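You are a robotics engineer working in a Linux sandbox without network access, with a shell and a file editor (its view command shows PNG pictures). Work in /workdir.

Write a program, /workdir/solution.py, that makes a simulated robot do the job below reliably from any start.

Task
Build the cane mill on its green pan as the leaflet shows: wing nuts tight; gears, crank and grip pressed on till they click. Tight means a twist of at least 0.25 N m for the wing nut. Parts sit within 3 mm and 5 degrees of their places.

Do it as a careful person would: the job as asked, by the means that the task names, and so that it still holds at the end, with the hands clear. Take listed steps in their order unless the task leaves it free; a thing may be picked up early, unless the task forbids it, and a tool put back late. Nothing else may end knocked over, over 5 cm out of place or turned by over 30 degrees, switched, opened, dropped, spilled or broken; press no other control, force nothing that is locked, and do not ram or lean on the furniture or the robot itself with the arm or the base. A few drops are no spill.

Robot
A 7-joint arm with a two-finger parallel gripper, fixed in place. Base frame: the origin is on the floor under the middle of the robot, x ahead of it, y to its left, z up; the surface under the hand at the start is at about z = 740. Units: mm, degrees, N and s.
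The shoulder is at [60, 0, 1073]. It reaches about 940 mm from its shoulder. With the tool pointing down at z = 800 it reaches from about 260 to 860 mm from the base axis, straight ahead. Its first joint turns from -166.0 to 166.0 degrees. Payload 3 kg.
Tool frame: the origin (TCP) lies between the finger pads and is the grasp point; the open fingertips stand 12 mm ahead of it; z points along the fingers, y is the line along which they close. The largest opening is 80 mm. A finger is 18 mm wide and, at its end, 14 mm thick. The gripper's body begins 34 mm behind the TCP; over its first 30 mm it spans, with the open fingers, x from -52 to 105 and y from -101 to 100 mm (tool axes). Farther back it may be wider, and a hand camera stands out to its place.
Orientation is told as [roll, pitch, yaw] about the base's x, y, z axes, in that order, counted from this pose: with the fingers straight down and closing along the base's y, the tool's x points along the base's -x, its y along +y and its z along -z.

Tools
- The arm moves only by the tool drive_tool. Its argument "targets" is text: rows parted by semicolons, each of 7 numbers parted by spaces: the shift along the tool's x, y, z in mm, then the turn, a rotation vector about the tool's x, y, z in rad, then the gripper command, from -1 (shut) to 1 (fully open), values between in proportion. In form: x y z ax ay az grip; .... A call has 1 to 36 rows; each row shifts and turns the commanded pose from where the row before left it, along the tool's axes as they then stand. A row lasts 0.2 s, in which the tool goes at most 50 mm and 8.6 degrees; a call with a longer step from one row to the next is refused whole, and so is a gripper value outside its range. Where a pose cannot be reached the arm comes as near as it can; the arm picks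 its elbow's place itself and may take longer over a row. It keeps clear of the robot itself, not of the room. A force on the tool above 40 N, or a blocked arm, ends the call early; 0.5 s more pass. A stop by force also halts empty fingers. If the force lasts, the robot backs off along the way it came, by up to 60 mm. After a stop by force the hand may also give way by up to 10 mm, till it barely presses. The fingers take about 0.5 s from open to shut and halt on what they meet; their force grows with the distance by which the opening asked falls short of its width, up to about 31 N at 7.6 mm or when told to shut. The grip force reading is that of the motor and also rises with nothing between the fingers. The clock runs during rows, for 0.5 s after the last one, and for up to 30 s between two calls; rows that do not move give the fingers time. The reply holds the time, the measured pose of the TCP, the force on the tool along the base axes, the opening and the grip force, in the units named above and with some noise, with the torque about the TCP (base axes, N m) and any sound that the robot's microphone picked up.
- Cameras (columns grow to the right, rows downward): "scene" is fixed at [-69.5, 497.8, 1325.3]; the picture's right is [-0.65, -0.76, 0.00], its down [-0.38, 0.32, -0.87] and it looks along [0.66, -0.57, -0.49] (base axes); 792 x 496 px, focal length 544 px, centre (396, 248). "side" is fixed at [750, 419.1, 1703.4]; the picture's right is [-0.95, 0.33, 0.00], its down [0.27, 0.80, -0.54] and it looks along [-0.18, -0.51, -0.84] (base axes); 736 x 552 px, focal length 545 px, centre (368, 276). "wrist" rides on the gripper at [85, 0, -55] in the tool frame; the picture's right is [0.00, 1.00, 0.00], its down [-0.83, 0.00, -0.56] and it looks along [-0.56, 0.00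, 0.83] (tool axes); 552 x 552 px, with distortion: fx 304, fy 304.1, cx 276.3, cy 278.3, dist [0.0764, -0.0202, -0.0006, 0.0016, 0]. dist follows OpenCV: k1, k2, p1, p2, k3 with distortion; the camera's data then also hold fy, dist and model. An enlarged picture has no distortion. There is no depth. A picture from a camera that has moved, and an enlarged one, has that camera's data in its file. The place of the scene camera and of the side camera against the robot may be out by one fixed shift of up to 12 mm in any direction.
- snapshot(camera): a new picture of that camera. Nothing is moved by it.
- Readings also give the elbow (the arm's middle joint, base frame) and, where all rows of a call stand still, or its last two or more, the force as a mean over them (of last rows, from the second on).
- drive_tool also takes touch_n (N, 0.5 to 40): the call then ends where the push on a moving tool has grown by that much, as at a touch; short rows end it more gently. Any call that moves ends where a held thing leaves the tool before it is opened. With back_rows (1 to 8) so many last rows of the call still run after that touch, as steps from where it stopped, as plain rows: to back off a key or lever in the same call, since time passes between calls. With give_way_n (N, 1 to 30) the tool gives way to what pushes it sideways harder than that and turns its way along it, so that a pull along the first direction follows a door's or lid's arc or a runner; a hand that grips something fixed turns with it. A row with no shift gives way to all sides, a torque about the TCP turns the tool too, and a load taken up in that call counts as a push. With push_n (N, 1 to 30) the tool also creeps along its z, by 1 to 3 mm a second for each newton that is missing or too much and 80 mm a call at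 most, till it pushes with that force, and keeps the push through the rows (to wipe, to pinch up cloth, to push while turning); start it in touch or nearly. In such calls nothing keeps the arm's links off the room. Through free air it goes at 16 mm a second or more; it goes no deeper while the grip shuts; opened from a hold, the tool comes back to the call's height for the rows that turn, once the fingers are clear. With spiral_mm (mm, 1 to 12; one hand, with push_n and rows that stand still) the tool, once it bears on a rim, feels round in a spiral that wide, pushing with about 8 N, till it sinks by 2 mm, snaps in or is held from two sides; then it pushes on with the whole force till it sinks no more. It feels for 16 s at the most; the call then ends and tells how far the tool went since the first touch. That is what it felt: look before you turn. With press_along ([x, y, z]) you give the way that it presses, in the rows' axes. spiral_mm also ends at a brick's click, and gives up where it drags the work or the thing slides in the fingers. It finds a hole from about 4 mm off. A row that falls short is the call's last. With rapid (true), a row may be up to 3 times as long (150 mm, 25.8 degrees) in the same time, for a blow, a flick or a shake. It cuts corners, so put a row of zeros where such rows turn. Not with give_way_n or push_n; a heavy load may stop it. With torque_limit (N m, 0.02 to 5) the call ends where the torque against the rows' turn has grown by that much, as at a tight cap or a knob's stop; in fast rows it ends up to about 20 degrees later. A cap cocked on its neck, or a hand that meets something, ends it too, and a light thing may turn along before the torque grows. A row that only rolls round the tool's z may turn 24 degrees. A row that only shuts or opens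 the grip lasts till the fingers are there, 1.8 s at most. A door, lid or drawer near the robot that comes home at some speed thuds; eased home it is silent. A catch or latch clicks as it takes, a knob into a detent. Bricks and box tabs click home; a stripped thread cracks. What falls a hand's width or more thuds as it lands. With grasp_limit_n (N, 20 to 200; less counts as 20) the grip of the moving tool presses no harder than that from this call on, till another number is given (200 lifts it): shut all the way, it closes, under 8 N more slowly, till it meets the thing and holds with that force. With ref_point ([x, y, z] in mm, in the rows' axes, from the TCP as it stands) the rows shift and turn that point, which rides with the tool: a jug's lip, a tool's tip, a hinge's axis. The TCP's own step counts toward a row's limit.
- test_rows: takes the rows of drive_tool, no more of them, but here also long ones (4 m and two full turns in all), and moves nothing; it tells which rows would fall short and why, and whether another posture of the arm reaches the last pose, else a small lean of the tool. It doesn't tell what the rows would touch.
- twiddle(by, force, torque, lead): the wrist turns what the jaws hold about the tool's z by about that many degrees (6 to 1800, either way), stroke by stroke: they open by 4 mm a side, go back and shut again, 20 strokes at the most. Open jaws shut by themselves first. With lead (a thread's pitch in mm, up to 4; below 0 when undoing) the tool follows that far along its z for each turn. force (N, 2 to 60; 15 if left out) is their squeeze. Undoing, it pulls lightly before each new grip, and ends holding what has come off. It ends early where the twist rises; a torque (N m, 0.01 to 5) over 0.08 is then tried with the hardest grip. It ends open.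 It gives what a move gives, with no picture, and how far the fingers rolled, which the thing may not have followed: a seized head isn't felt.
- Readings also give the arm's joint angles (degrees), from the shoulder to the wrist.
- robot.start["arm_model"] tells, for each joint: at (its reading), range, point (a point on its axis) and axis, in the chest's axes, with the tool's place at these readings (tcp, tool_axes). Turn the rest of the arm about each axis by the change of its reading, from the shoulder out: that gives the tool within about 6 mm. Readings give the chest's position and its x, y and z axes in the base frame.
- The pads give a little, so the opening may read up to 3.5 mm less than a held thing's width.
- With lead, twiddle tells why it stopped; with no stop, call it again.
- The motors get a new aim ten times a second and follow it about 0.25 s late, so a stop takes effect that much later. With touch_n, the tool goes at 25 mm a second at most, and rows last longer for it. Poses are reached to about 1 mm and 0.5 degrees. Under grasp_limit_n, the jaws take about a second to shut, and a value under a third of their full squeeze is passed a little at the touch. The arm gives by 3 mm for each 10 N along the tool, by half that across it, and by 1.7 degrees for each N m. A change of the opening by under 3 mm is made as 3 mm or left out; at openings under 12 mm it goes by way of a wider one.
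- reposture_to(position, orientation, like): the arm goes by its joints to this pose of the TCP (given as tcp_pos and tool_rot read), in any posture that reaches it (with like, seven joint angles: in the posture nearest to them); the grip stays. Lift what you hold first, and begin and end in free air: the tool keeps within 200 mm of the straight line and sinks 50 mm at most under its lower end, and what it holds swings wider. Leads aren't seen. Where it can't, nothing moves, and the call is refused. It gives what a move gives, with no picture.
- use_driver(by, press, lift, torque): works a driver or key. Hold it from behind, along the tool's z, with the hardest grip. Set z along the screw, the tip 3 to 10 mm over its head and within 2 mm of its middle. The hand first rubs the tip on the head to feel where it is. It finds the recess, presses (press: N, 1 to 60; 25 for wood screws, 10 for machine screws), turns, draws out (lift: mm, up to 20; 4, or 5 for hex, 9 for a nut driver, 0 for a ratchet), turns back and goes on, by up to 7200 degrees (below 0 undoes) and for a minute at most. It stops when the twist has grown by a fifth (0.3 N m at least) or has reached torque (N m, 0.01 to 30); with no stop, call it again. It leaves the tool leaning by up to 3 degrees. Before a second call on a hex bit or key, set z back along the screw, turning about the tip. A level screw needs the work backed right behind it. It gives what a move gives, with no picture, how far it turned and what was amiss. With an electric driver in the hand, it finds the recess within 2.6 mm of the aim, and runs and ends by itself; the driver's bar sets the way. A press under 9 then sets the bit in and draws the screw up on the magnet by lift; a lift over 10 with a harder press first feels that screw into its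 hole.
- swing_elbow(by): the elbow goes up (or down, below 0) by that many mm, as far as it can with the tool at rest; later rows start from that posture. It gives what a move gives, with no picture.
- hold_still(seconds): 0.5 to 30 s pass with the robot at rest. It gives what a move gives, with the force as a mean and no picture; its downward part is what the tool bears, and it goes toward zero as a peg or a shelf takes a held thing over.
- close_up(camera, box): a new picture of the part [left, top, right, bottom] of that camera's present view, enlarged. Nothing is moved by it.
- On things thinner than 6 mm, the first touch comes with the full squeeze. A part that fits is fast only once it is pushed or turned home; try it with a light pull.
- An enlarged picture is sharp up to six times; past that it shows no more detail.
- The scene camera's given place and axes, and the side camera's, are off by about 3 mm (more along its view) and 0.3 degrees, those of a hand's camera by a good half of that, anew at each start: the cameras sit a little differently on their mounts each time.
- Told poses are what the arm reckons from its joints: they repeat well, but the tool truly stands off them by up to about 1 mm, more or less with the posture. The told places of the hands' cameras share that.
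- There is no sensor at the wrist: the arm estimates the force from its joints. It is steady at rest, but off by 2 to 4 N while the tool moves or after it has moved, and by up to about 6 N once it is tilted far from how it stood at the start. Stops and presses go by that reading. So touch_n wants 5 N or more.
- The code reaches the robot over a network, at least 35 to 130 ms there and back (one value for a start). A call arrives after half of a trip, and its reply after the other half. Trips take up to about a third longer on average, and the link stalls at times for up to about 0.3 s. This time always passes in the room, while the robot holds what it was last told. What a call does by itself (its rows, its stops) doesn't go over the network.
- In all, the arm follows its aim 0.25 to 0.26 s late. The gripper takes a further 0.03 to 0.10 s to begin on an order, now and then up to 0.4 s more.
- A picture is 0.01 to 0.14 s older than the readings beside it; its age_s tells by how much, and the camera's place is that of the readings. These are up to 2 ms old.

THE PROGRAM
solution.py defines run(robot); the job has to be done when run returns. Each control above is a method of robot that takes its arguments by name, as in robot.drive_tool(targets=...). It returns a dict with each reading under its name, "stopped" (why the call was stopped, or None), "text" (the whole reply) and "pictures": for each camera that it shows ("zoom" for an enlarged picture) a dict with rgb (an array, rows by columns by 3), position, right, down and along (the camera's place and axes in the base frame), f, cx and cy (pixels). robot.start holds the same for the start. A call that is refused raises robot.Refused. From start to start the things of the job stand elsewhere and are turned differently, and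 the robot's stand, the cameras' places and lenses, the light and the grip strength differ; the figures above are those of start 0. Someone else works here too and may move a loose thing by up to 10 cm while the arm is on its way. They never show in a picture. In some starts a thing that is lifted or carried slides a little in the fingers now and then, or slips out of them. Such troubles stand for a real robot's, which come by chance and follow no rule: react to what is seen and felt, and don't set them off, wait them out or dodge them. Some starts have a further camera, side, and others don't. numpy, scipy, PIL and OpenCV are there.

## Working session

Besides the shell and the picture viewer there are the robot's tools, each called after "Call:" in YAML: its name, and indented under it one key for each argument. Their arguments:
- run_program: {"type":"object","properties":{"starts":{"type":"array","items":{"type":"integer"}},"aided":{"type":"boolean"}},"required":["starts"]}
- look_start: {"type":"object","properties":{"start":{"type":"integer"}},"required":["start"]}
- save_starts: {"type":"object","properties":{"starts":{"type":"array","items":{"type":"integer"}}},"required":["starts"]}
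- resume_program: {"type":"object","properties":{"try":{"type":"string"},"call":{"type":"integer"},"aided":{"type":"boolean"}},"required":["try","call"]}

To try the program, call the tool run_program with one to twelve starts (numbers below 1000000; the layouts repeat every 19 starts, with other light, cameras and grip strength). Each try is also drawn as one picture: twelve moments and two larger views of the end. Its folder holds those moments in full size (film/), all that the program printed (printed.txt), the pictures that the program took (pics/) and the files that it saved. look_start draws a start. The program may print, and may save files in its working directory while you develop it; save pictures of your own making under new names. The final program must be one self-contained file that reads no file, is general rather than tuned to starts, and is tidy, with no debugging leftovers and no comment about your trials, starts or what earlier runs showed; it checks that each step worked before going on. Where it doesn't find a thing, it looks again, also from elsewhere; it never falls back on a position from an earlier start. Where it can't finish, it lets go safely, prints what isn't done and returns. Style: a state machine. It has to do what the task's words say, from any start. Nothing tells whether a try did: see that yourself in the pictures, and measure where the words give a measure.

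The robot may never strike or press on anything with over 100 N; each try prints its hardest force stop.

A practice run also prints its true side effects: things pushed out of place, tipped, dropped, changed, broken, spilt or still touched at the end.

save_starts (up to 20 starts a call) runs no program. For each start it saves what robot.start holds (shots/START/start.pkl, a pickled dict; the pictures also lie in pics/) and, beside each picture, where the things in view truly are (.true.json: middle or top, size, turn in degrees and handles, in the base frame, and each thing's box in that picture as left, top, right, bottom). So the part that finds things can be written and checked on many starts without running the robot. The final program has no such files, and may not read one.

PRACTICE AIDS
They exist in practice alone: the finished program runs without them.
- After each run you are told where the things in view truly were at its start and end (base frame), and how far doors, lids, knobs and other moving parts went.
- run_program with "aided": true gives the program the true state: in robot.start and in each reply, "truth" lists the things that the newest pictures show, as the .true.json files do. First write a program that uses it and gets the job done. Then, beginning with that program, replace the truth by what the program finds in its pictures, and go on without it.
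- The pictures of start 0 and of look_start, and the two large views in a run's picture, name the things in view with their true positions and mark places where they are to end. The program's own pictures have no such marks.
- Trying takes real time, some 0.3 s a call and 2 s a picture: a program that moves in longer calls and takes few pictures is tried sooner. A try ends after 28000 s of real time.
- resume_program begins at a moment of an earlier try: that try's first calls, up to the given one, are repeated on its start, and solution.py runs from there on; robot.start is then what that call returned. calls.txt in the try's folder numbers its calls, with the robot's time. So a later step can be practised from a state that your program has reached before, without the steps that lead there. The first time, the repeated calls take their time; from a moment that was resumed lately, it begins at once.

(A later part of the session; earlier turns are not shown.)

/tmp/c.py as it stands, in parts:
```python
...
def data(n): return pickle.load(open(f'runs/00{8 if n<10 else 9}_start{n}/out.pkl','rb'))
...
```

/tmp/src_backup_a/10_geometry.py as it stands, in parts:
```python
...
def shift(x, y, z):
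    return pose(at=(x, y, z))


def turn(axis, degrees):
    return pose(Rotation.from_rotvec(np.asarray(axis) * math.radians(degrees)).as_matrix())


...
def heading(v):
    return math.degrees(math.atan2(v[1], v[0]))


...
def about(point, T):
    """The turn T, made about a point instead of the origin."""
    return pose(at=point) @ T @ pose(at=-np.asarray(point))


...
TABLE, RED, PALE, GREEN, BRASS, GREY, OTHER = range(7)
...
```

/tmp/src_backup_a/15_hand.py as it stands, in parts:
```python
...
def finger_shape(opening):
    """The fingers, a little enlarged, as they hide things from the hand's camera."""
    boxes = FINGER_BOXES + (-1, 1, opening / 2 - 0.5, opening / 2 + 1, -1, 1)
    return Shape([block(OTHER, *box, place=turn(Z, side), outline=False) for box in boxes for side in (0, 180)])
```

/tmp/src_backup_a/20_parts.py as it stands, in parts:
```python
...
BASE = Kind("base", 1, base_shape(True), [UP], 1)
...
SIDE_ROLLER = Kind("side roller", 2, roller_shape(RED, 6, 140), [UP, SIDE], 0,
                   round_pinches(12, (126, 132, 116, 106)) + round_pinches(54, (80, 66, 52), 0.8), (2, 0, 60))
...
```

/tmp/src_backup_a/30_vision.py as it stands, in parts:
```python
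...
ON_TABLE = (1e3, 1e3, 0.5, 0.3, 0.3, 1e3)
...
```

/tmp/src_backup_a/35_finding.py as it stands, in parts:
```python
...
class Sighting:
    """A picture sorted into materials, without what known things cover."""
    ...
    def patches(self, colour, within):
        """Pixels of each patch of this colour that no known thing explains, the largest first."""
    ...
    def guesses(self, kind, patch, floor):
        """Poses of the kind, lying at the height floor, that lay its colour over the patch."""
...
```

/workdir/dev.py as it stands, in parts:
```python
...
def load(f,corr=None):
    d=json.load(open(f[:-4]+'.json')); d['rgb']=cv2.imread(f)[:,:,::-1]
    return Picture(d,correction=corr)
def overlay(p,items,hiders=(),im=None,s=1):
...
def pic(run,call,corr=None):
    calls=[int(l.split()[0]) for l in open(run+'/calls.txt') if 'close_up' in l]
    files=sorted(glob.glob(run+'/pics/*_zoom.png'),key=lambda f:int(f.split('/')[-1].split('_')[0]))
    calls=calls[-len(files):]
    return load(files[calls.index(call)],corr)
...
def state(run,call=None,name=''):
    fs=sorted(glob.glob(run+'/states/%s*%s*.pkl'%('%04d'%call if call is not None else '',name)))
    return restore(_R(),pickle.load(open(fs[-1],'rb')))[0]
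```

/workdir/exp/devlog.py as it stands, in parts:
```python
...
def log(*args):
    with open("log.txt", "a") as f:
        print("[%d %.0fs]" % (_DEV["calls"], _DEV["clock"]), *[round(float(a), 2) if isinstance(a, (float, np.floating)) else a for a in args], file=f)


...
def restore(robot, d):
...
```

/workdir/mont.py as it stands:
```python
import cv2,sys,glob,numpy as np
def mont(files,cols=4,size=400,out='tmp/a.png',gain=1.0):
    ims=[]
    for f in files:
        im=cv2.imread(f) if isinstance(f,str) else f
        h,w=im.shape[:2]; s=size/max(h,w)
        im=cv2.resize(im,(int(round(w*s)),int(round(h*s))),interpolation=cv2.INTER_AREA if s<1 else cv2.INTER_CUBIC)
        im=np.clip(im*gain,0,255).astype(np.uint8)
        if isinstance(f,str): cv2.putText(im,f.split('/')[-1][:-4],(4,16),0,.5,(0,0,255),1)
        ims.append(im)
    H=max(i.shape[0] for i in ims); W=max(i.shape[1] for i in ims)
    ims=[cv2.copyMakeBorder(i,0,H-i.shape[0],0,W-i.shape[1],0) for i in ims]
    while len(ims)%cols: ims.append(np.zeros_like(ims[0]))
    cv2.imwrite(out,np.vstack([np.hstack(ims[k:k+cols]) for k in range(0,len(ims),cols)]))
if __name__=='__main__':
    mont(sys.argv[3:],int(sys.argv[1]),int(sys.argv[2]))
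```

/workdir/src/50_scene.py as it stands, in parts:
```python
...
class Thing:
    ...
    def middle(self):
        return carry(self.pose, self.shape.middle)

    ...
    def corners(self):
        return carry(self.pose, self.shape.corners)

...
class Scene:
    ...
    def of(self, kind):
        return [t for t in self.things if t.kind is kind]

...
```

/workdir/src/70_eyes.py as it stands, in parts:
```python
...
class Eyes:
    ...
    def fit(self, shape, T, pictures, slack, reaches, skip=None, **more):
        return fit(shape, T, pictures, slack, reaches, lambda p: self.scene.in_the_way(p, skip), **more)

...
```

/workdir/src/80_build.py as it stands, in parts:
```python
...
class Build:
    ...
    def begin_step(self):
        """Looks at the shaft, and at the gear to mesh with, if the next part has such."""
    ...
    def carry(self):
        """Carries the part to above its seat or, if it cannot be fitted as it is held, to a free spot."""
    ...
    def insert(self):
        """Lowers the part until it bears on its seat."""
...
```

Call:
run_program:
  starts: [1,4,9,10,11,12,14,15,16,17]
  aided: true

```text
start 1: the program ran to its end; ended at 60 s after 57 calls; force stops 0; side effects: none; picture: runs/019_start1/film.png
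truly, at the start (base frame, mm): side roller middle [573.0, 569.0, 810.0], turned -25.0 degrees; side roller middle [734.0, 491.0, 810.0], turned -81.0 degrees; drive roller middle [353.0, 357.0, 822.0], turned 14.0 degrees; spacer sleeve middle [528.0, 474.0, 796.0], turned -89.0 degrees; spacer sleeve middle [529.0, 394.0, 796.0], turned -89.0 degrees; mill bridge middle [715.0, -315.0, 750.0], turned -88.0 degrees; juice strainer middle [402.0, 171.0, 756.0], turned 153.0 degrees; wing nut middle [740.0, 354.0, 751.0], turned -128.0 degrees; wing nut middle [696.0, 11.0, 751.0], turned 135.0 degrees; brass gear middle [526.0, -302.0, 754.0], turned -124.0 degrees; steel gear middle [350.0, -222.0, 752.0], turned -138.0 degrees; steel gear middle [626.0, -466.0, 752.0], turned -117.0 degrees; mill crank middle [341.0, -75.0, 752.0], turned 57.0 degrees; crank grip middle [718.0, -88.0, 754.0], turned 96.0 degrees
truly, at the end (base frame, mm): side roller middle [573.0, 569.0, 810.0], turned -25.0 degrees; side roller middle [734.0, 491.0, 810.0], turned -81.0 degrees; drive roller middle [353.0, 357.0, 822.0], turned 14.0 degrees; spacer sleeve middle [528.0, 474.0, 796.0], turned -89.0 degrees; spacer sleeve middle [529.0, 394.0, 796.0], turned -89.0 degrees; mill bridge middle [715.0, -315.0, 750.0], turned -88.0 degrees; juice strainer middle [402.0, 171.0, 756.0], turned 153.0 degrees; wing nut middle [740.0, 354.0, 751.0], turned -128.0 degrees; wing nut middle [696.0, 11.0, 751.0], turned 135.0 degrees; brass gear middle [526.0, -302.0, 754.0], turned -124.0 degrees; steel gear middle [350.0, -222.0, 752.0], turned -138.0 degrees; steel gear middle [626.0, -466.0, 752.0], turned -117.0 degrees; mill crank middle [341.0, -75.0, 752.0], turned 57.0 degrees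; crank grip middle [718.0, -88.0, 754.0], turned 96.0 degrees; roller rack middle [645.0, 380.0, 749.0], turned -90.0 degrees; peg board middle [528.0, 434.0, 754.0], turned -89.0 degrees

start 4: the program ran to its end; ended at 57 s after 59 calls; force stops 0; side effects: none; picture: runs/019_start4/film.png
truly, at the start (base frame, mm): side roller middle [556.0, 314.0, 810.0], turned 91.0 degrees; side roller middle [444.0, 128.0, 810.0], turned 146.0 degrees; drive roller middle [758.0, 226.0, 822.0], turned -47.0 degrees; spacer sleeve middle [610.0, 527.0, 796.0], turned -91.0 degrees; spacer sleeve middle [609.0, 447.0, 796.0], turned -91.0 degrees; mill bridge middle [685.0, -242.0, 750.0], turned -85.0 degrees; juice strainer middle [409.0, 295.0, 756.0], turned 20.0 degrees; wing nut middle [563.0, 627.0, 751.0], turned 146.0 degrees; wing nut middle [726.0, 122.0, 751.0], turned 166.0 degrees; brass gear middle [594.0, -321.0, 754.0], turned 174.0 degrees; steel gear middle [777.0, 34.0, 752.0], turned 24.0 degrees; steel gear middle [482.0, -14.0, 752.0], turned -66.0 degrees; mill crank middle [582.0, -170.0, 761.0], turned -106.0 degrees; crank grip middle [470.0, -132.0, 754.0], turned 78.0 degrees
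truly, at the end (base frame, mm): side roller middle [556.0, 314.0, 810.0], turned 91.0 degrees; side roller middle [444.0, 128.0, 810.0], turned 146.0 degrees; drive roller middle [758.0, 226.0, 822.0], turned -47.0 degrees; spacer sleeve middle [610.0, 527.0, 796.0], turned -91.0 degrees; spacer sleeve middle [609.0, 447.0, 796.0], turned -91.0 degrees; mill bridge middle [685.0, -242.0, 750.0], turned -85.0 degrees; juice strainer middle [409.0, 295.0, 756.0], turned 20.0 degrees; wing nut middle [563.0, 627.0, 751.0], turned 146.0 degrees; wing nut middle [726.0, 122.0, 751.0], turned 166.0 degrees; brass gear middle [594.0, -321.0, 754.0], turned 174.0 degrees; steel gear middle [777.0, 34.0, 752.0], turned 24.0 degrees; steel gear middle [482.0, -14.0, 752.0], turned -66.0 degrees; mill crank middle [582.0, -170.0, 761.0], turned -106.0 degrees; crank grip middle [470.0, -132.0, 754.0], turned 78.0 degrees; roller rack middle [695.0, 430.0, 749.0], turned -90.0 degrees; peg board middle [609.0, 487.0, 754.0], turned -91.0 degrees

start 9: the program ran to its end; ended at 50 s after 44 calls; force stops 0; side effects: none; picture: runs/019_start9/film.png
truly, at the start (base frame, mm): side roller middle [757.0, 461.0, 767.0], turned -83.0 degrees; side roller middle [727.0, 81.0, 810.0], turned -57.0 degrees; drive roller middle [766.0, 329.0, 822.0], turned -7.0 degrees; spacer sleeve middle [536.0, 394.0, 796.0], turned -98.0 degrees; spacer sleeve middle [525.0, 315.0, 796.0], turned -98.0 degrees; mill bridge middle [643.0, -384.0, 750.0], turned -88.0 degrees; juice strainer middle [327.0, 90.0, 756.0], turned 18.0 degrees; wing nut middle [357.0, 342.0, 751.0], turned -140.0 degrees; wing nut middle [436.0, 291.0, 751.0], turned -153.0 degrees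; brass gear middle [426.0, -274.0, 754.0], turned 85.0 degrees; steel gear middle [696.0, -97.0, 752.0], turned 100.0 degrees; steel gear middle [400.0, -389.0, 752.0], turned 64.0 degrees; mill crank middle [286.0, -115.0, 752.0], turned -108.0 degrees; crank grip middle [761.0, -297.0, 754.0], turned -168.0 degrees; peg board middle [530.0, 355.0, 754.0], turned -98.0 degrees; roller rack middle [635.0, 367.0, 749.0], turned -87.0 degrees
truly, at the end (base frame, mm): side roller middle [757.0, 461.0, 767.0], turned -83.0 degrees; side roller middle [727.0, 81.0, 810.0], turned -57.0 degrees; drive roller middle [766.0, 329.0, 822.0], turned -7.0 degrees; spacer sleeve middle [536.0, 394.0, 796.0], turned -98.0 degrees; spacer sleeve middle [525.0, 315.0, 796.0], turned -98.0 degrees; mill bridge middle [643.0, -384.0, 750.0], turned -88.0 degrees; juice strainer middle [327.0, 90.0, 756.0], turned 18.0 degrees; wing nut middle [357.0, 342.0, 751.0], turned -140.0 degrees; wing nut middle [436.0, 291.0, 751.0], turned -153.0 degrees; brass gear middle [426.0, -274.0, 754.0], turned 85.0 degrees; steel gear middle [696.0, -97.0, 752.0], turned 100.0 degrees; steel gear middle [400.0, -389.0, 752.0], turned 64.0 degrees; mill crank middle [286.0, -115.0, 752.0], turned -108.0 degrees; crank grip middle [761.0, -297.0, 754.0], turned -168.0 degrees; peg board middle [530.0, 355.0, 754.0], turned -98.0 degrees; roller rack middle [635.0, 367.0, 749.0], turned -87.0 degrees

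start 10: the program ran to its end; ended at 81 s after 75 calls; force stops 0; side effects: none; picture: runs/019_start10/film.png
truly, at the start (base frame, mm): side roller middle [817.0, 267.0, 810.0], turned 162.0 degrees; side roller middle [847.0, 404.0, 767.0], turned 92.0 degrees; drive roller middle [800.0, 13.0, 822.0], turned -107.0 degrees; spacer sleeve middle [541.0, 414.0, 796.0], turned -67.0 degrees; spacer sleeve middle [572.0, 340.0, 796.0], turned -67.0 degrees; mill bridge middle [754.0, -339.0, 750.0], turned -87.0 degrees; juice strainer middle [780.0, 181.0, 756.0], turned -86.0 degrees; wing nut middle [656.0, 264.0, 751.0], turned 4.0 degrees; wing nut middle [805.0, 103.0, 751.0], turned 52.0 degrees; brass gear middle [483.0, -288.0, 754.0], turned -105.0 degrees; steel gear middle [596.0, -412.0, 752.0], turned -94.0 degrees; steel gear middle [872.0, -339.0, 752.0], turned 77.0 degrees; mill crank middle [464.0, 10.0, 752.0], turned -165.0 degrees; crank grip middle [833.0, -122.0, 754.0], turned -43.0 degrees
truly, at the end (base frame, mm): side roller middle [817.0, 267.0, 810.0], turned 162.0 degrees; side roller middle [847.0, 404.0, 767.0], turned 92.0 degrees; drive roller middle [800.0, 13.0, 822.0], turned -107.0 degrees; spacer sleeve middle [541.0, 414.0, 796.0], turned -67.0 degrees; spacer sleeve middle [572.0, 340.0, 796.0], turned -67.0 degrees; mill bridge middle [754.0, -339.0, 750.0], turned -87.0 degrees; juice strainer middle [780.0, 181.0, 756.0], turned -86.0 degrees; wing nut middle [656.0, 264.0, 751.0], turned 4.0 degrees; wing nut middle [805.0, 103.0, 751.0], turned 52.0 degrees; brass gear middle [483.0, -288.0, 754.0], turned -105.0 degrees; steel gear middle [596.0, -412.0, 752.0], turned -94.0 degrees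; steel gear middle [872.0, -339.0, 752.0], turned 77.0 degrees; mill crank middle [464.0, 10.0, 752.0], turned -165.0 degrees; crank grip middle [833.0, -122.0, 754.0], turned -43.0 degrees; cane mill leaflet middle [999.0, -35.0, 873.0], turned -84.0 degrees; peg board middle [556.0, 377.0, 754.0], turned -67.0 degrees

start 11: the program ran to its end; ended at 68 s after 66 calls; force stops 0; side effects: none; picture: runs/019_start11/film.png
truly, at the start (base frame, mm): side roller middle [548.0, 320.0, 810.0], turned 111.0 degrees; side roller middle [898.0, 317.0, 810.0], turned -171.0 degrees; drive roller middle [532.0, -32.0, 822.0], turned 85.0 degrees; spacer sleeve middle [725.0, 346.0, 796.0], turned -94.0 degrees; spacer sleeve middle [719.0, 266.0, 796.0], turned -94.0 degrees; mill bridge middle [829.0, -430.0, 750.0], turned 87.0 degrees; juice strainer middle [580.0, 204.0, 756.0], turned -6.0 degrees; wing nut middle [634.0, 186.0, 751.0], turned -97.0 degrees; wing nut middle [563.0, 98.0, 751.0], turned -117.0 degrees; brass gear middle [506.0, -134.0, 754.0], turned -178.0 degrees; steel gear middle [699.0, -322.0, 752.0], turned -165.0 degrees; steel gear middle [513.0, -460.0, 752.0], turned 139.0 degrees; mill crank middle [868.0, -106.0, 752.0], turned 71.0 degrees; crank grip middle [620.0, -488.0, 754.0], turned -101.0 degrees
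truly, at the end (base frame, mm): side roller middle [548.0, 320.0, 810.0], turned 111.0 degrees; side roller middle [898.0, 317.0, 810.0], turned -171.0 degrees; drive roller middle [532.0, -32.0, 822.0], turned 85.0 degrees; spacer sleeve middle [725.0, 346.0, 796.0], turned -94.0 degrees; spacer sleeve middle [719.0, 266.0, 796.0], turned -94.0 degrees; mill bridge middle [829.0, -430.0, 750.0], turned 87.0 degrees; juice strainer middle [580.0, 204.0, 756.0], turned -6.0 degrees; wing nut middle [634.0, 186.0, 751.0], turned -97.0 degrees; wing nut middle [563.0, 98.0, 751.0], turned -117.0 degrees; brass gear middle [506.0, -134.0, 754.0], turned -178.0 degrees; steel gear middle [699.0, -322.0, 752.0], turned -165.0 degrees; steel gear middle [513.0, -460.0, 752.0], turned 139.0 degrees; mill crank middle [868.0, -106.0, 752.0], turned 71.0 degrees; crank grip middle [620.0, -488.0, 754.0], turned -101.0 degrees; roller rack middle [795.0, 280.0, 749.0], turned -90.0 degrees; cane mill leaflet middle [1042.0, -47.0, 873.0], turned -93.0 degrees

start 12: the program ran to its end; ended at 104 s after 90 calls; force stops 0; side effects: none; picture: runs/019_start12/film.png
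truly, at the start (base frame, mm): side roller middle [889.0, 325.0, 810.0], turned -139.0 degrees; side roller middle [574.0, 154.0, 768.0], turned -63.0 degrees; drive roller middle [777.0, -96.0, 822.0], turned 48.0 degrees; spacer sleeve middle [520.0, 259.0, 796.0], turned -66.0 degrees; spacer sleeve middle [548.0, 206.0, 800.0], turned -79.0 degrees; mill bridge middle [489.0, -424.0, 750.0], turned -99.0 degrees; juice strainer middle [772.0, 65.0, 756.0], turned -36.0 degrees; wing nut middle [632.0, 260.0, 751.0], turned 99.0 degrees; wing nut middle [499.0, 388.0, 751.0], turned 175.0 degrees; brass gear middle [753.0, -536.0, 754.0], turned -29.0 degrees; steel gear middle [687.0, -373.0, 752.0], turned 174.0 degrees; steel gear middle [393.0, -100.0, 752.0], turned 176.0 degrees; mill crank middle [741.0, -268.0, 752.0], turned 25.0 degrees; crank grip middle [627.0, -547.0, 754.0], turned 151.0 degrees
truly, at the end (base frame, mm): side roller middle [889.0, 325.0, 810.0], turned -139.0 degrees; side roller middle [574.0, 154.0, 768.0], turned -63.0 degrees; drive roller middle [777.0, -96.0, 822.0], turned 48.0 degrees; spacer sleeve middle [520.0, 259.0, 796.0], turned -66.0 degrees; spacer sleeve middle [548.0, 206.0, 800.0], turned -79.0 degrees; mill bridge middle [489.0, -424.0, 750.0], turned -99.0 degrees; juice strainer middle [772.0, 65.0, 756.0], turned -36.0 degrees; wing nut middle [632.0, 260.0, 751.0], turned 99.0 degrees; wing nut middle [499.0, 388.0, 751.0], turned 175.0 degrees; brass gear middle [753.0, -536.0, 754.0], turned -29.0 degrees; steel gear middle [687.0, -373.0, 752.0], turned 174.0 degrees; steel gear middle [393.0, -100.0, 752.0], turned 176.0 degrees; mill crank middle [741.0, -268.0, 752.0], turned 25.0 degrees;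 crank grip middle [627.0, -547.0, 754.0], turned 151.0 degrees; peg board middle [536.0, 223.0, 754.0], turned -65.0 degrees; roller rack middle [697.0, 281.0, 749.0], turned -89.0 degrees

start 14: the program ran to its end; ended at 106 s after 101 calls; force stops 0; side effects: none; picture: runs/019_start14/film.png
truly, at the start (base frame, mm): side roller middle [718.0, 429.0, 767.0], turned 175.0 degrees; side roller middle [848.0, 217.0, 810.0], turned 19.0 degrees; drive roller middle [562.0, 126.0, 767.0], turned 82.0 degrees; spacer sleeve middle [554.0, 323.0, 796.0], turned -104.0 degrees; spacer sleeve middle [535.0, 245.0, 796.0], turned -104.0 degrees; mill bridge middle [704.0, -519.0, 750.0], turned -92.0 degrees; juice strainer middle [743.0, -54.0, 756.0], turned -6.0 degrees; wing nut middle [486.0, 16.0, 751.0], turned -79.0 degrees; wing nut middle [472.0, 125.0, 751.0], turned -77.0 degrees; brass gear middle [396.0, -362.0, 754.0], turned -25.0 degrees; steel gear middle [780.0, -136.0, 752.0], turned 99.0 degrees; steel gear middle [566.0, -504.0, 752.0], turned 110.0 degrees; mill crank middle [461.0, -103.0, 752.0], turned -98.0 degrees; crank grip middle [828.0, -439.0, 754.0], turned 89.0 degrees
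truly, at the end (base frame, mm): side roller middle [718.0, 429.0, 767.0], turned 175.0 degrees; side roller middle [848.0, 217.0, 810.0], turned 19.0 degrees; drive roller middle [562.0, 126.0, 767.0], turned 82.0 degrees; spacer sleeve middle [554.0, 323.0, 796.0], turned -104.0 degrees; spacer sleeve middle [535.0, 245.0, 796.0], turned -104.0 degrees; mill bridge middle [704.0, -519.0, 750.0], turned -92.0 degrees; juice strainer middle [743.0, -54.0, 756.0], turned -6.0 degrees; wing nut middle [486.0, 16.0, 751.0], turned -79.0 degrees; wing nut middle [472.0, 125.0, 751.0], turned -77.0 degrees; brass gear middle [396.0, -362.0, 754.0], turned -25.0 degrees; steel gear middle [780.0, -136.0, 752.0], turned 99.0 degrees; steel gear middle [566.0, -504.0, 752.0], turned 110.0 degrees; mill crank middle [461.0, -103.0, 752.0], turned -98.0 degrees; crank grip middle [828.0, -439.0, 754.0], turned 89.0 degrees; roller rack middle [692.0, 211.0, 749.0], turned -91.0 degrees; cane mill leaflet middle [955.0, -87.0, 873.0], turned -97.0 degrees

start 15: the program ran to its end; ended at 55 s after 53 calls; force stops 0; side effects: none; picture: runs/019_start15/film.png
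truly, at the start (base frame, mm): side roller middle [846.0, 211.0, 810.0], turned -157.0 degrees; side roller middle [729.0, 60.0, 810.0], turned -12.0 degrees; drive roller middle [411.0, 124.0, 822.0], turned -108.0 degrees; spacer sleeve middle [500.0, 275.0, 796.0], turned -84.0 degrees; spacer sleeve middle [509.0, 196.0, 796.0], turned -84.0 degrees; mill bridge middle [716.0, -413.0, 750.0], turned -80.0 degrees; juice strainer middle [348.0, -95.0, 756.0], turned 100.0 degrees; wing nut middle [768.0, 129.0, 751.0], turned -176.0 degrees; wing nut middle [686.0, -25.0, 751.0], turned -112.0 degrees; brass gear middle [405.0, -273.0, 754.0], turned 54.0 degrees; steel gear middle [449.0, -448.0, 752.0], turned -55.0 degrees; steel gear middle [584.0, -492.0, 752.0], turned 149.0 degrees; mill crank middle [589.0, -339.0, 752.0], turned 107.0 degrees; crank grip middle [400.0, -559.0, 754.0], turned 155.0 degrees
truly, at the end (base frame, mm): side roller middle [846.0, 211.0, 810.0], turned -157.0 degrees; side roller middle [729.0, 60.0, 810.0], turned -12.0 degrees; drive roller middle [411.0, 124.0, 822.0], turned -108.0 degrees; spacer sleeve middle [500.0, 275.0, 796.0], turned -84.0 degrees; spacer sleeve middle [509.0, 196.0, 796.0], turned -84.0 degrees; mill bridge middle [716.0, -413.0, 750.0], turned -80.0 degrees; juice strainer middle [348.0, -95.0, 756.0], turned 100.0 degrees; wing nut middle [768.0, 129.0, 751.0], turned -176.0 degrees; wing nut middle [686.0, -25.0, 751.0], turned -112.0 degrees; brass gear middle [405.0, -273.0, 754.0], turned 54.0 degrees; steel gear middle [449.0, -448.0, 752.0], turned -55.0 degrees; steel gear middle [584.0, -492.0, 752.0], turned 149.0 degrees; mill crank middle [589.0, -339.0, 752.0], turned 107.0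 degrees; crank grip middle [400.0, -559.0, 754.0], turned 155.0 degrees; peg board middle [505.0, 235.0, 754.0], turned -84.0 degrees; roller rack middle [645.0, 230.0, 749.0], turned -90.0 degrees

start 16: the program ran to its end; ended at 76 s after 52 calls; force stops 0; side effects: none; picture: runs/019_start16/film.png
truly, at the start (base frame, mm): side roller middle [123.0, 685.0, 810.0], turned -62.0 degrees; side roller middle [201.0, 633.0, 810.0], turned 25.0 degrees; drive roller middle [449.0, 732.0, 822.0], turned 81.0 degrees; spacer sleeve middle [187.0, 754.0, 796.0], turned -47.0 degrees; spacer sleeve middle [242.0, 696.0, 796.0], turned -47.0 degrees; mill bridge middle [749.0, 373.0, 750.0], turned -40.0 degrees; juice strainer middle [223.0, 465.0, 756.0], turned 91.0 degrees; wing nut middle [241.0, 550.0, 751.0], turned -150.0 degrees; wing nut middle [60.0, 780.0, 751.0], turned 4.0 degrees; brass gear middle [742.0, 192.0, 754.0], turned 114.0 degrees; steel gear middle [293.0, 397.0, 752.0], turned 87.0 degrees; steel gear middle [600.0, 99.0, 752.0], turned -6.0 degrees; mill crank middle [551.0, 613.0, 752.0], turned 160.0 degrees; crank grip middle [434.0, 215.0, 754.0], turned 5.0 degrees
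truly, at the end (base frame, mm): side roller middle [123.0, 685.0, 810.0], turned -62.0 degrees; side roller middle [201.0, 633.0, 810.0], turned 25.0 degrees; drive roller middle [449.0, 732.0, 822.0], turned 81.0 degrees; spacer sleeve middle [187.0, 754.0, 796.0], turned -47.0 degrees; spacer sleeve middle [242.0, 696.0, 796.0], turned -47.0 degrees; mill bridge middle [749.0, 373.0, 750.0], turned -40.0 degrees; juice strainer middle [223.0, 465.0, 756.0], turned 91.0 degrees; wing nut middle [241.0, 550.0, 751.0], turned -150.0 degrees; wing nut middle [60.0, 780.0, 751.0], turned 4.0 degrees; brass gear middle [742.0, 192.0, 754.0], turned 114.0 degrees; steel gear middle [293.0, 397.0, 752.0], turned 87.0 degrees; steel gear middle [600.0, 99.0, 752.0], turned -6.0 degrees; mill crank middle [551.0, 613.0, 752.0], turned 160.0 degrees; crank grip middle [434.0, 215.0, 754.0], turned 5.0 degrees; cane mill leaflet middle [750.0, 709.0, 873.0], turned -42.0 degrees; roller rack middle [293.0, 760.0, 749.0], turned -45.0 degrees

start 17: the program ran to its end; ended at 47 s after 44 calls; force stops 0; side effects: none; picture: runs/019_start17/film.png
truly, at the start (base frame, mm): side roller middle [874.0, 324.0, 767.0], turned 90.0 degrees; side roller middle [759.0, 301.0, 767.0], turned 54.0 degrees; drive roller middle [355.0, 130.0, 822.0], turned -97.0 degrees; spacer sleeve middle [516.0, 329.0, 796.0], turned -82.0 degrees; spacer sleeve middle [527.0, 250.0, 796.0], turned -82.0 degrees; mill bridge middle [651.0, -435.0, 750.0], turned -48.0 degrees; juice strainer middle [438.0, 349.0, 756.0], turned -64.0 degrees; wing nut middle [504.0, 468.0, 751.0], turned 138.0 degrees; wing nut middle [715.0, 194.0, 751.0], turned -12.0 degrees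; brass gear middle [473.0, -438.0, 754.0], turned -36.0 degrees; steel gear middle [434.0, 66.0, 752.0], turned -179.0 degrees; steel gear middle [678.0, 77.0, 752.0], turned -116.0 degrees; mill crank middle [393.0, -143.0, 752.0], turned 144.0 degrees; crank grip middle [624.0, -223.0, 754.0], turned -111.0 degrees
truly, at the end (base frame, mm): side roller middle [874.0, 324.0, 767.0], turned 90.0 degrees; side roller middle [759.0, 301.0, 767.0], turned 54.0 degrees; drive roller middle [355.0, 130.0, 822.0], turned -97.0 degrees; spacer sleeve middle [516.0, 329.0, 796.0], turned -82.0 degrees; spacer sleeve middle [527.0, 250.0, 796.0], turned -82.0 degrees; mill bridge middle [651.0, -435.0, 750.0], turned -48.0 degrees; juice strainer middle [438.0, 349.0, 756.0], turned -64.0 degrees; wing nut middle [504.0, 468.0, 751.0], turned 138.0 degrees; wing nut middle [715.0, 194.0, 751.0], turned -12.0 degrees; brass gear middle [473.0, -438.0, 754.0], turned -36.0 degrees; steel gear middle [434.0, 66.0, 752.0], turned -179.0 degrees; steel gear middle [678.0, 77.0, 752.0], turned -116.0 degrees; mill crank middle [393.0, -143.0, 752.0], turned 144.0 degrees; crank grip middle [624.0, -223.0, 754.0], turned -111.0 degrees; peg board middle [521.0, 290.0, 754.0], turned -82.0 degrees; roller rack middle [650.0, 348.0, 749.0], turned -96.0 degrees
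```

```bash
cd /workdir && cat > /tmp/cmp.py <<'P'
import sys; sys.path.insert(0,'/tmp'); from c import *
for d in sorted(glob.glob(f'/workdir/runs/{int(sys.argv[1]):03d}_*')):
    n=int(d.split('start')[1])%19
    fs=sorted(glob.glob(d+'/states/*begin_step.pkl'))
    if not fs: print(n,'no state'); continue
    b=restore(None or type('R',(),dict(start=None,Refused=Exception))(),pickle.load(open(fs[0],'rb')))[0]
    truth,_=data(n); bad=[]; errs=[]
    for t in truth:
        if t['name'] not in NAMES: continue
        k=NAMES[t['name']]
        e=min([np.linalg.norm(th.middle[:2]-t['centre'][:2]) for th in b.scene.of(k)],default=999)
        errs.append(e)
        if e>4: bad.append((k.name,round(e),t['centre']))
    L=[l.strip() for l in open(d+'/log.txt')]
    print(n,'median',np.round(np.median(errs),1),bad,[l.split('] ',1)[1] for l in L if 'missing' in l or 'leaflet' in l][:3], sum('doubt' in l for l in L),'doubts', 'floor',round(b.scene.floor,1))
P
python3 /tmp/cmp.py 19
```

```text
1 median 0.7 [] ['  leaflet 0.44 0.09 [1047.4 -444.5  740.1] -98.6', '  leaflet 0.41 0.44 [831.7 -69.9 740.2] -79.4', 'missing []'] 1 doubts floor 741.0
10 median 2.6 [('drive roller', 999, [800.0, 13.0, 822.0]), ('sleeve', 11, [572.0, 340.0, 796.0]), ('wing nut', 219, [805.0, 103.0, 751.0])] ['  leaflet 0.32 0.38 [906.5 -47.3 740.2] -82.57', "missing ['drive roller', 'wing nut']"] 2 doubts floor 740.5
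11 median 3.5 [('sleeve', 6, [725.0, 346.0, 796.0]), ('sleeve', 5, [719.0, 266.0, 796.0]), ('bridge', 4, [829.0, -430.0, 750.0])] ['  leaflet 0.36 0.37 [950.3 -44.3 739.9] -90.2', 'missing []'] 3 doubts floor 739.6
12 median 2.3 [('side roller', 4, [889.0, 325.0, 810.0]), ('sleeve', 4, [520.0, 259.0, 796.0]), ('sleeve', 63, [548.0, 206.0, 800.0]), ('brass gear', 4, [753.0, -536.0, 754.0])] ['  leaflet 0.38 0.34 [855.7  22.2 740.1] -91.36', '  leaflet 0.39 0.35 [856.5  34.7 739.8] -91.6', '  leaflet 0.37 0.41 [858.7  17.9 739.9] -91.41'] 6 doubts floor 739.7
14 median 1.3 [('side roller', 34, [718.0, 429.0, 767.0])] ['  leaflet 0.35 0.39 [863.1 -76.5 740. ] -96.68', 'missing []'] 7 doubts floor 741.2
15 median 1.6 [] ['  leaflet 0.33 0.47 [ 829.3 -206.1  740.1] -85.21', 'missing []'] 1 doubts floor 740.6
16 median 999.0 [('side roller', 999, [123.0, 685.0, 810.0]), ('side roller', 999, [201.0, 633.0, 810.0]), ('drive roller', 999, [449.0, 732.0, 822.0]), ('sleeve', 999, [187.0, 754.0, 796.0]), ('sleeve', 999, [242.0, 696.0, 796.0]), ('bridge', 999, [749.0, 373.0, 750.0]), ('strainer', 999, [223.0, 465.0, 756.0]), ('wing nut', 999, [241.0, 550.0, 751.0]), ('wing nut', 999, [60.0, 780.0, 751.0]), ('brass gear', 999, [742.0, 192.0, 754.0]), ('steel gear', 999, [293.0, 397.0, 752.0]), ('steel gear', 999, [600.0, 99.0, 752.0]), ('crank', 999, [551.0, 613.0, 752.0])] ['  leaflet 0.48 0.08 [-431.5 -903.7  740. ] 130.64', '  leaflet 0.54 0.06 [-700.9 -982.4  740. ] 112.2', '  leaflet 0.37 0.08 [-884.9 -798.3  740. ] 102.59'] 1 doubts floor 741.6
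17 median 1.1 [] ['  leaflet 0.42 0.1 [1061.3 -452.5  740.1] -97.96', '  leaflet 0.37 0.35 [817.3 -79.6 739.9] -79.53', 'missing []'] 0 doubts floor 740.5
4 median 2.1 [] ['  leaflet 0.34 0.06 [610.1 432.1 740. ] -123.66', '  leaflet 0.31 0.37 [896.6 126.6 739.7] -89.8', 'missing []'] 2 doubts floor 740.8
9 median 1.6 [] ['  leaflet 0.39 0.43 [837.5  25.9 739.9] -94.16', 'missing []'] 0 doubts floor 740.5
```

```bash
cd /workdir && grep "recognise\|doubt" runs/019_start16/log.txt | head -4; grep "recognise\|doubt\|leaflet" runs/019_start10/log.txt | sed 's/  */ /g' | grep -n "drive\|doubt\|nut"; grep "side roller" runs/019_start14/log.txt; grep -c close_up runs/019_start10/calls.txt; grep close_up runs/019_start10/calls.txt | head -50 | cut -c1-60 | grep "0, 0, 552" | awk '{print $1}' | tr '\n' ' '; head -5 runs/019_start10/calls.txt | cut -c1-200
```

```text
[7 9s]   recognise base 0.93 0.54 [497. 499. 828.] 1.0
[31 45s]   recognise steel gear 0.26 0.27 [359.  12. 761.] 1.0
[37 55s]   doubt 5 [373.6  40.7 755. ]
[40 60s]   recognise grip 1.43 0.93 [436. 215. 754.] 1.0
9:[14 5s] recognise wing nut 1.19 0.85 [656. 266. 751.] 1.0
10:[15 5s] recognise wing nut 0.49 0.28 [414. -2. 751.] 1.0
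14:[21 14s] recognise wing nut 0.45 0.31 [404. -3. 751.] 1.0
21:[30 22s] recognise wing nut 0.66 0.29 [807. 172. 749.] 1.0
22:[31 22s] recognise wing nut 0.51 0.29 [413. -5. 751.] 1.0
26:[37 31s] recognise wing nut 0.66 0.31 [ 871. -330. 749.] 1.0
27:[38 31s] recognise wing nut 0.5 0.3 [406. -4. 751.] 1.0
33:[46 37s] recognise wing nut 0.55 0.34 [406. -5. 751.] 1.0
34:[46 37s] doubt 5 [406.3 3. 755. ]
36:[49 42s] doubt 5 [ 847.9 -328.4 755. ]
38:[53 47s] recognise wing nut 0.46 0.31 [ 928. -245. 751.] 0.46
39:[54 47s] recognise wing nut 0.64 0.34 [ 741. -114. 751.] 0.4
40:[55 47s] recognise wing nut 0.48 0.4 [ 744. -164. 751.] 0.38
[11 6s]   recognise side roller 1.07 0.65 [851. 220. 810.] 0.42
[31 26s]   recognise side roller 0.91 0.44 [714. 394. 767.] 0.58
[39 32s]   recognise side roller 0.35 0.27 [602. 101. 767.] 0.92
[40 32s]   recognise side roller 0.34 0.26 [604. 103. 767.] 0.93
[49 41s]   recognise side roller 1.13 0.67 [850. 217. 810.] 1.0
[50 41s]   recognise side roller 0.82 0.34 [716. 396. 767.] 1.0
[73 65s]   recognise side roller 0.82 0.33 [714. 396. 767.] 1.0
[89 90s]   recognise side roller 0.94 0.45 [715. 395. 767.] 1.0
56
1 1.0 s reposture_to
2 1.1 s close_up
3 1.2 s close_up
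4 2.9 s reposture_to
5 3.0 s close_up
```

```bash
cd /workdir && python3 - <<'P'
import sys; sys.path.insert(0,'/workdir')
from dev import *
ims=[]
for run,calls in (('runs/019_start16',[6,7]),('runs/019_start10',[7,]),('runs/019_start14',[31,89]),('runs/019_start12',[])):
    for c in calls:
        try: ims.append(pic(run,c).rgb[:,:,::-1].copy())
        except Exception as e: print(run,c,e)
r='runs/019_start10'
L=[l.split() for l in open(r+'/calls.txt')]
w=[int(b[0]) for a,b in zip(L[:-1],L[1:]) if 'reposture_to' in a and 'close_up' in b]; print(w)
ims.append(pic(r,w[2]).rgb[:,:,::-1].copy())
mont(ims,3,552)
P
```

```text
[2, 5, 7, 17, 23, 33, 40, 48, 51, 57, 59, 61, 63, 65, 67, 69, 71, 73, 75]
```

View /workdir/tmp/a.png

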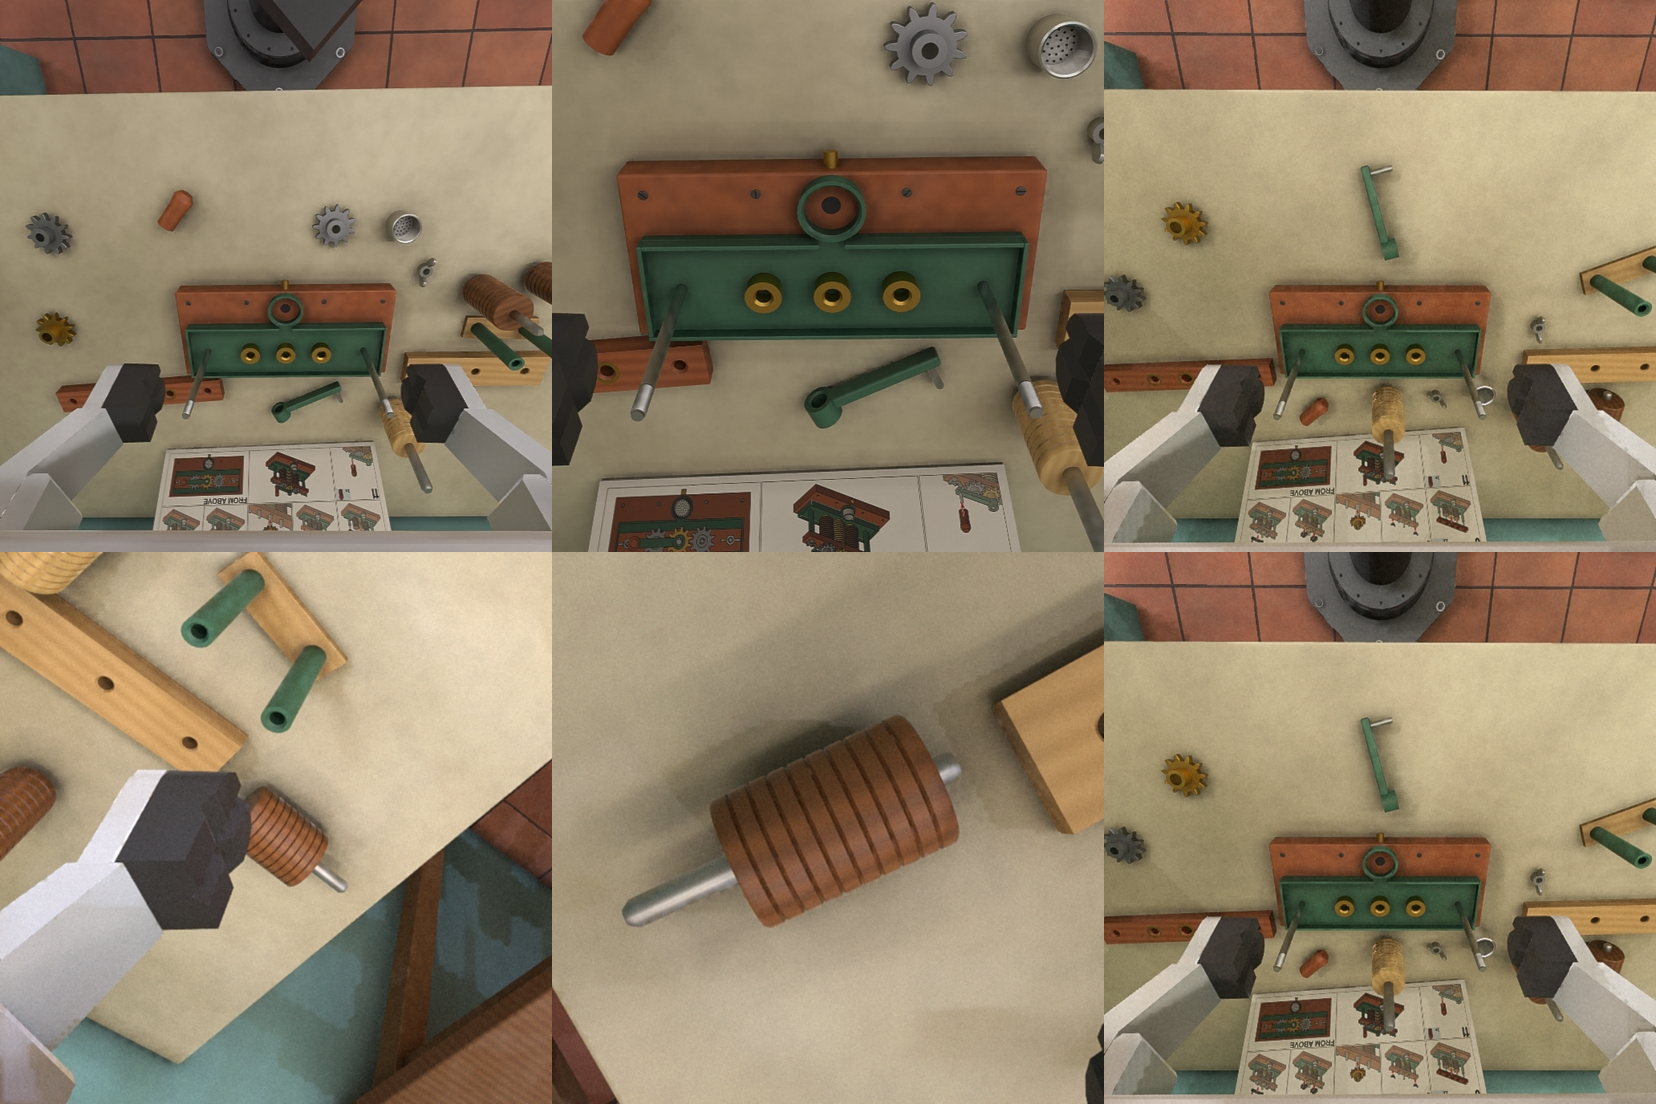

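```bash
cd /workdir && cat > /tmp/d1.py <<'P'
import sys; sys.path.insert(0,'/workdir')
from dev import *
r='runs/019_start14'; p=pic(r,89)
b=state(r,name='begin_step'); p.camera=p.told@b.arm.correction
th=[t for t in b.scene.of(SIDE_ROLLER) if t.middle[2]<790][0]
body=carry(th.pose,SIDE_ROLLER.shape.solids[0].corners.mean(0))
ims=[]
for T in (th.pose,about(body,turn(Z,180))@th.pose):
    T2,e=fit(th.shape,T,[p],ON_TABLE,(4,2,2)); print(e,carry(T2,th.shape.middle)); ims.append(overlay(p,[(th.shape,T2)]))
r='runs/019_start16'; p=pic(r,7); w=pic(r,6)
b=state(r,name='survey'); T=b.scene.mill; print(T[:3,3],heading(T[:,0]))
ims.append(overlay(p,[(BASE.shape,T)]))
w.tool=b.arm.tool; w.opening=80
s=Sighting(w,b.eyes.tint,[(finger_shape(80),w.tool)]); within=np.ones((552,552),bool)
pa=s.patches(GREEN,within)
for q in pa[:2]:
  for G in s.guesses(BASE,q,740):
    T2,e=fit(BASE.shape,G,[p],ON_TABLE,(18,9,2)); print(len(q),G[:3,3],heading(G[:,0]),e,T2[:3,3],heading(T2[:,0]))
T2,e=fit(BASE.shape,shift(482,482,740)@turn(Z,-45),[p],ON_TABLE,(18,9,2)); print(e)
mont(ims,3,552)
P
python3 /tmp/d1.py
```

```text
0.4485404117909892 [713.91 394.99 768.21]
0.5142305343176649 [717.1  430.74 768.23]
[481.12 483.1  739.84] 134.80232591242213
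9562 [476.37 479.35 740.  ] -40.00000000000002 0.3468124153108337 [480.   482.03 739.97] -44.350071598372814
9562 [476.37 479.35 740.  ] 140.0 0.18376276079793868 [479.5  480.86 740.  ] 137.25900327198335
0.7216576231871142
```

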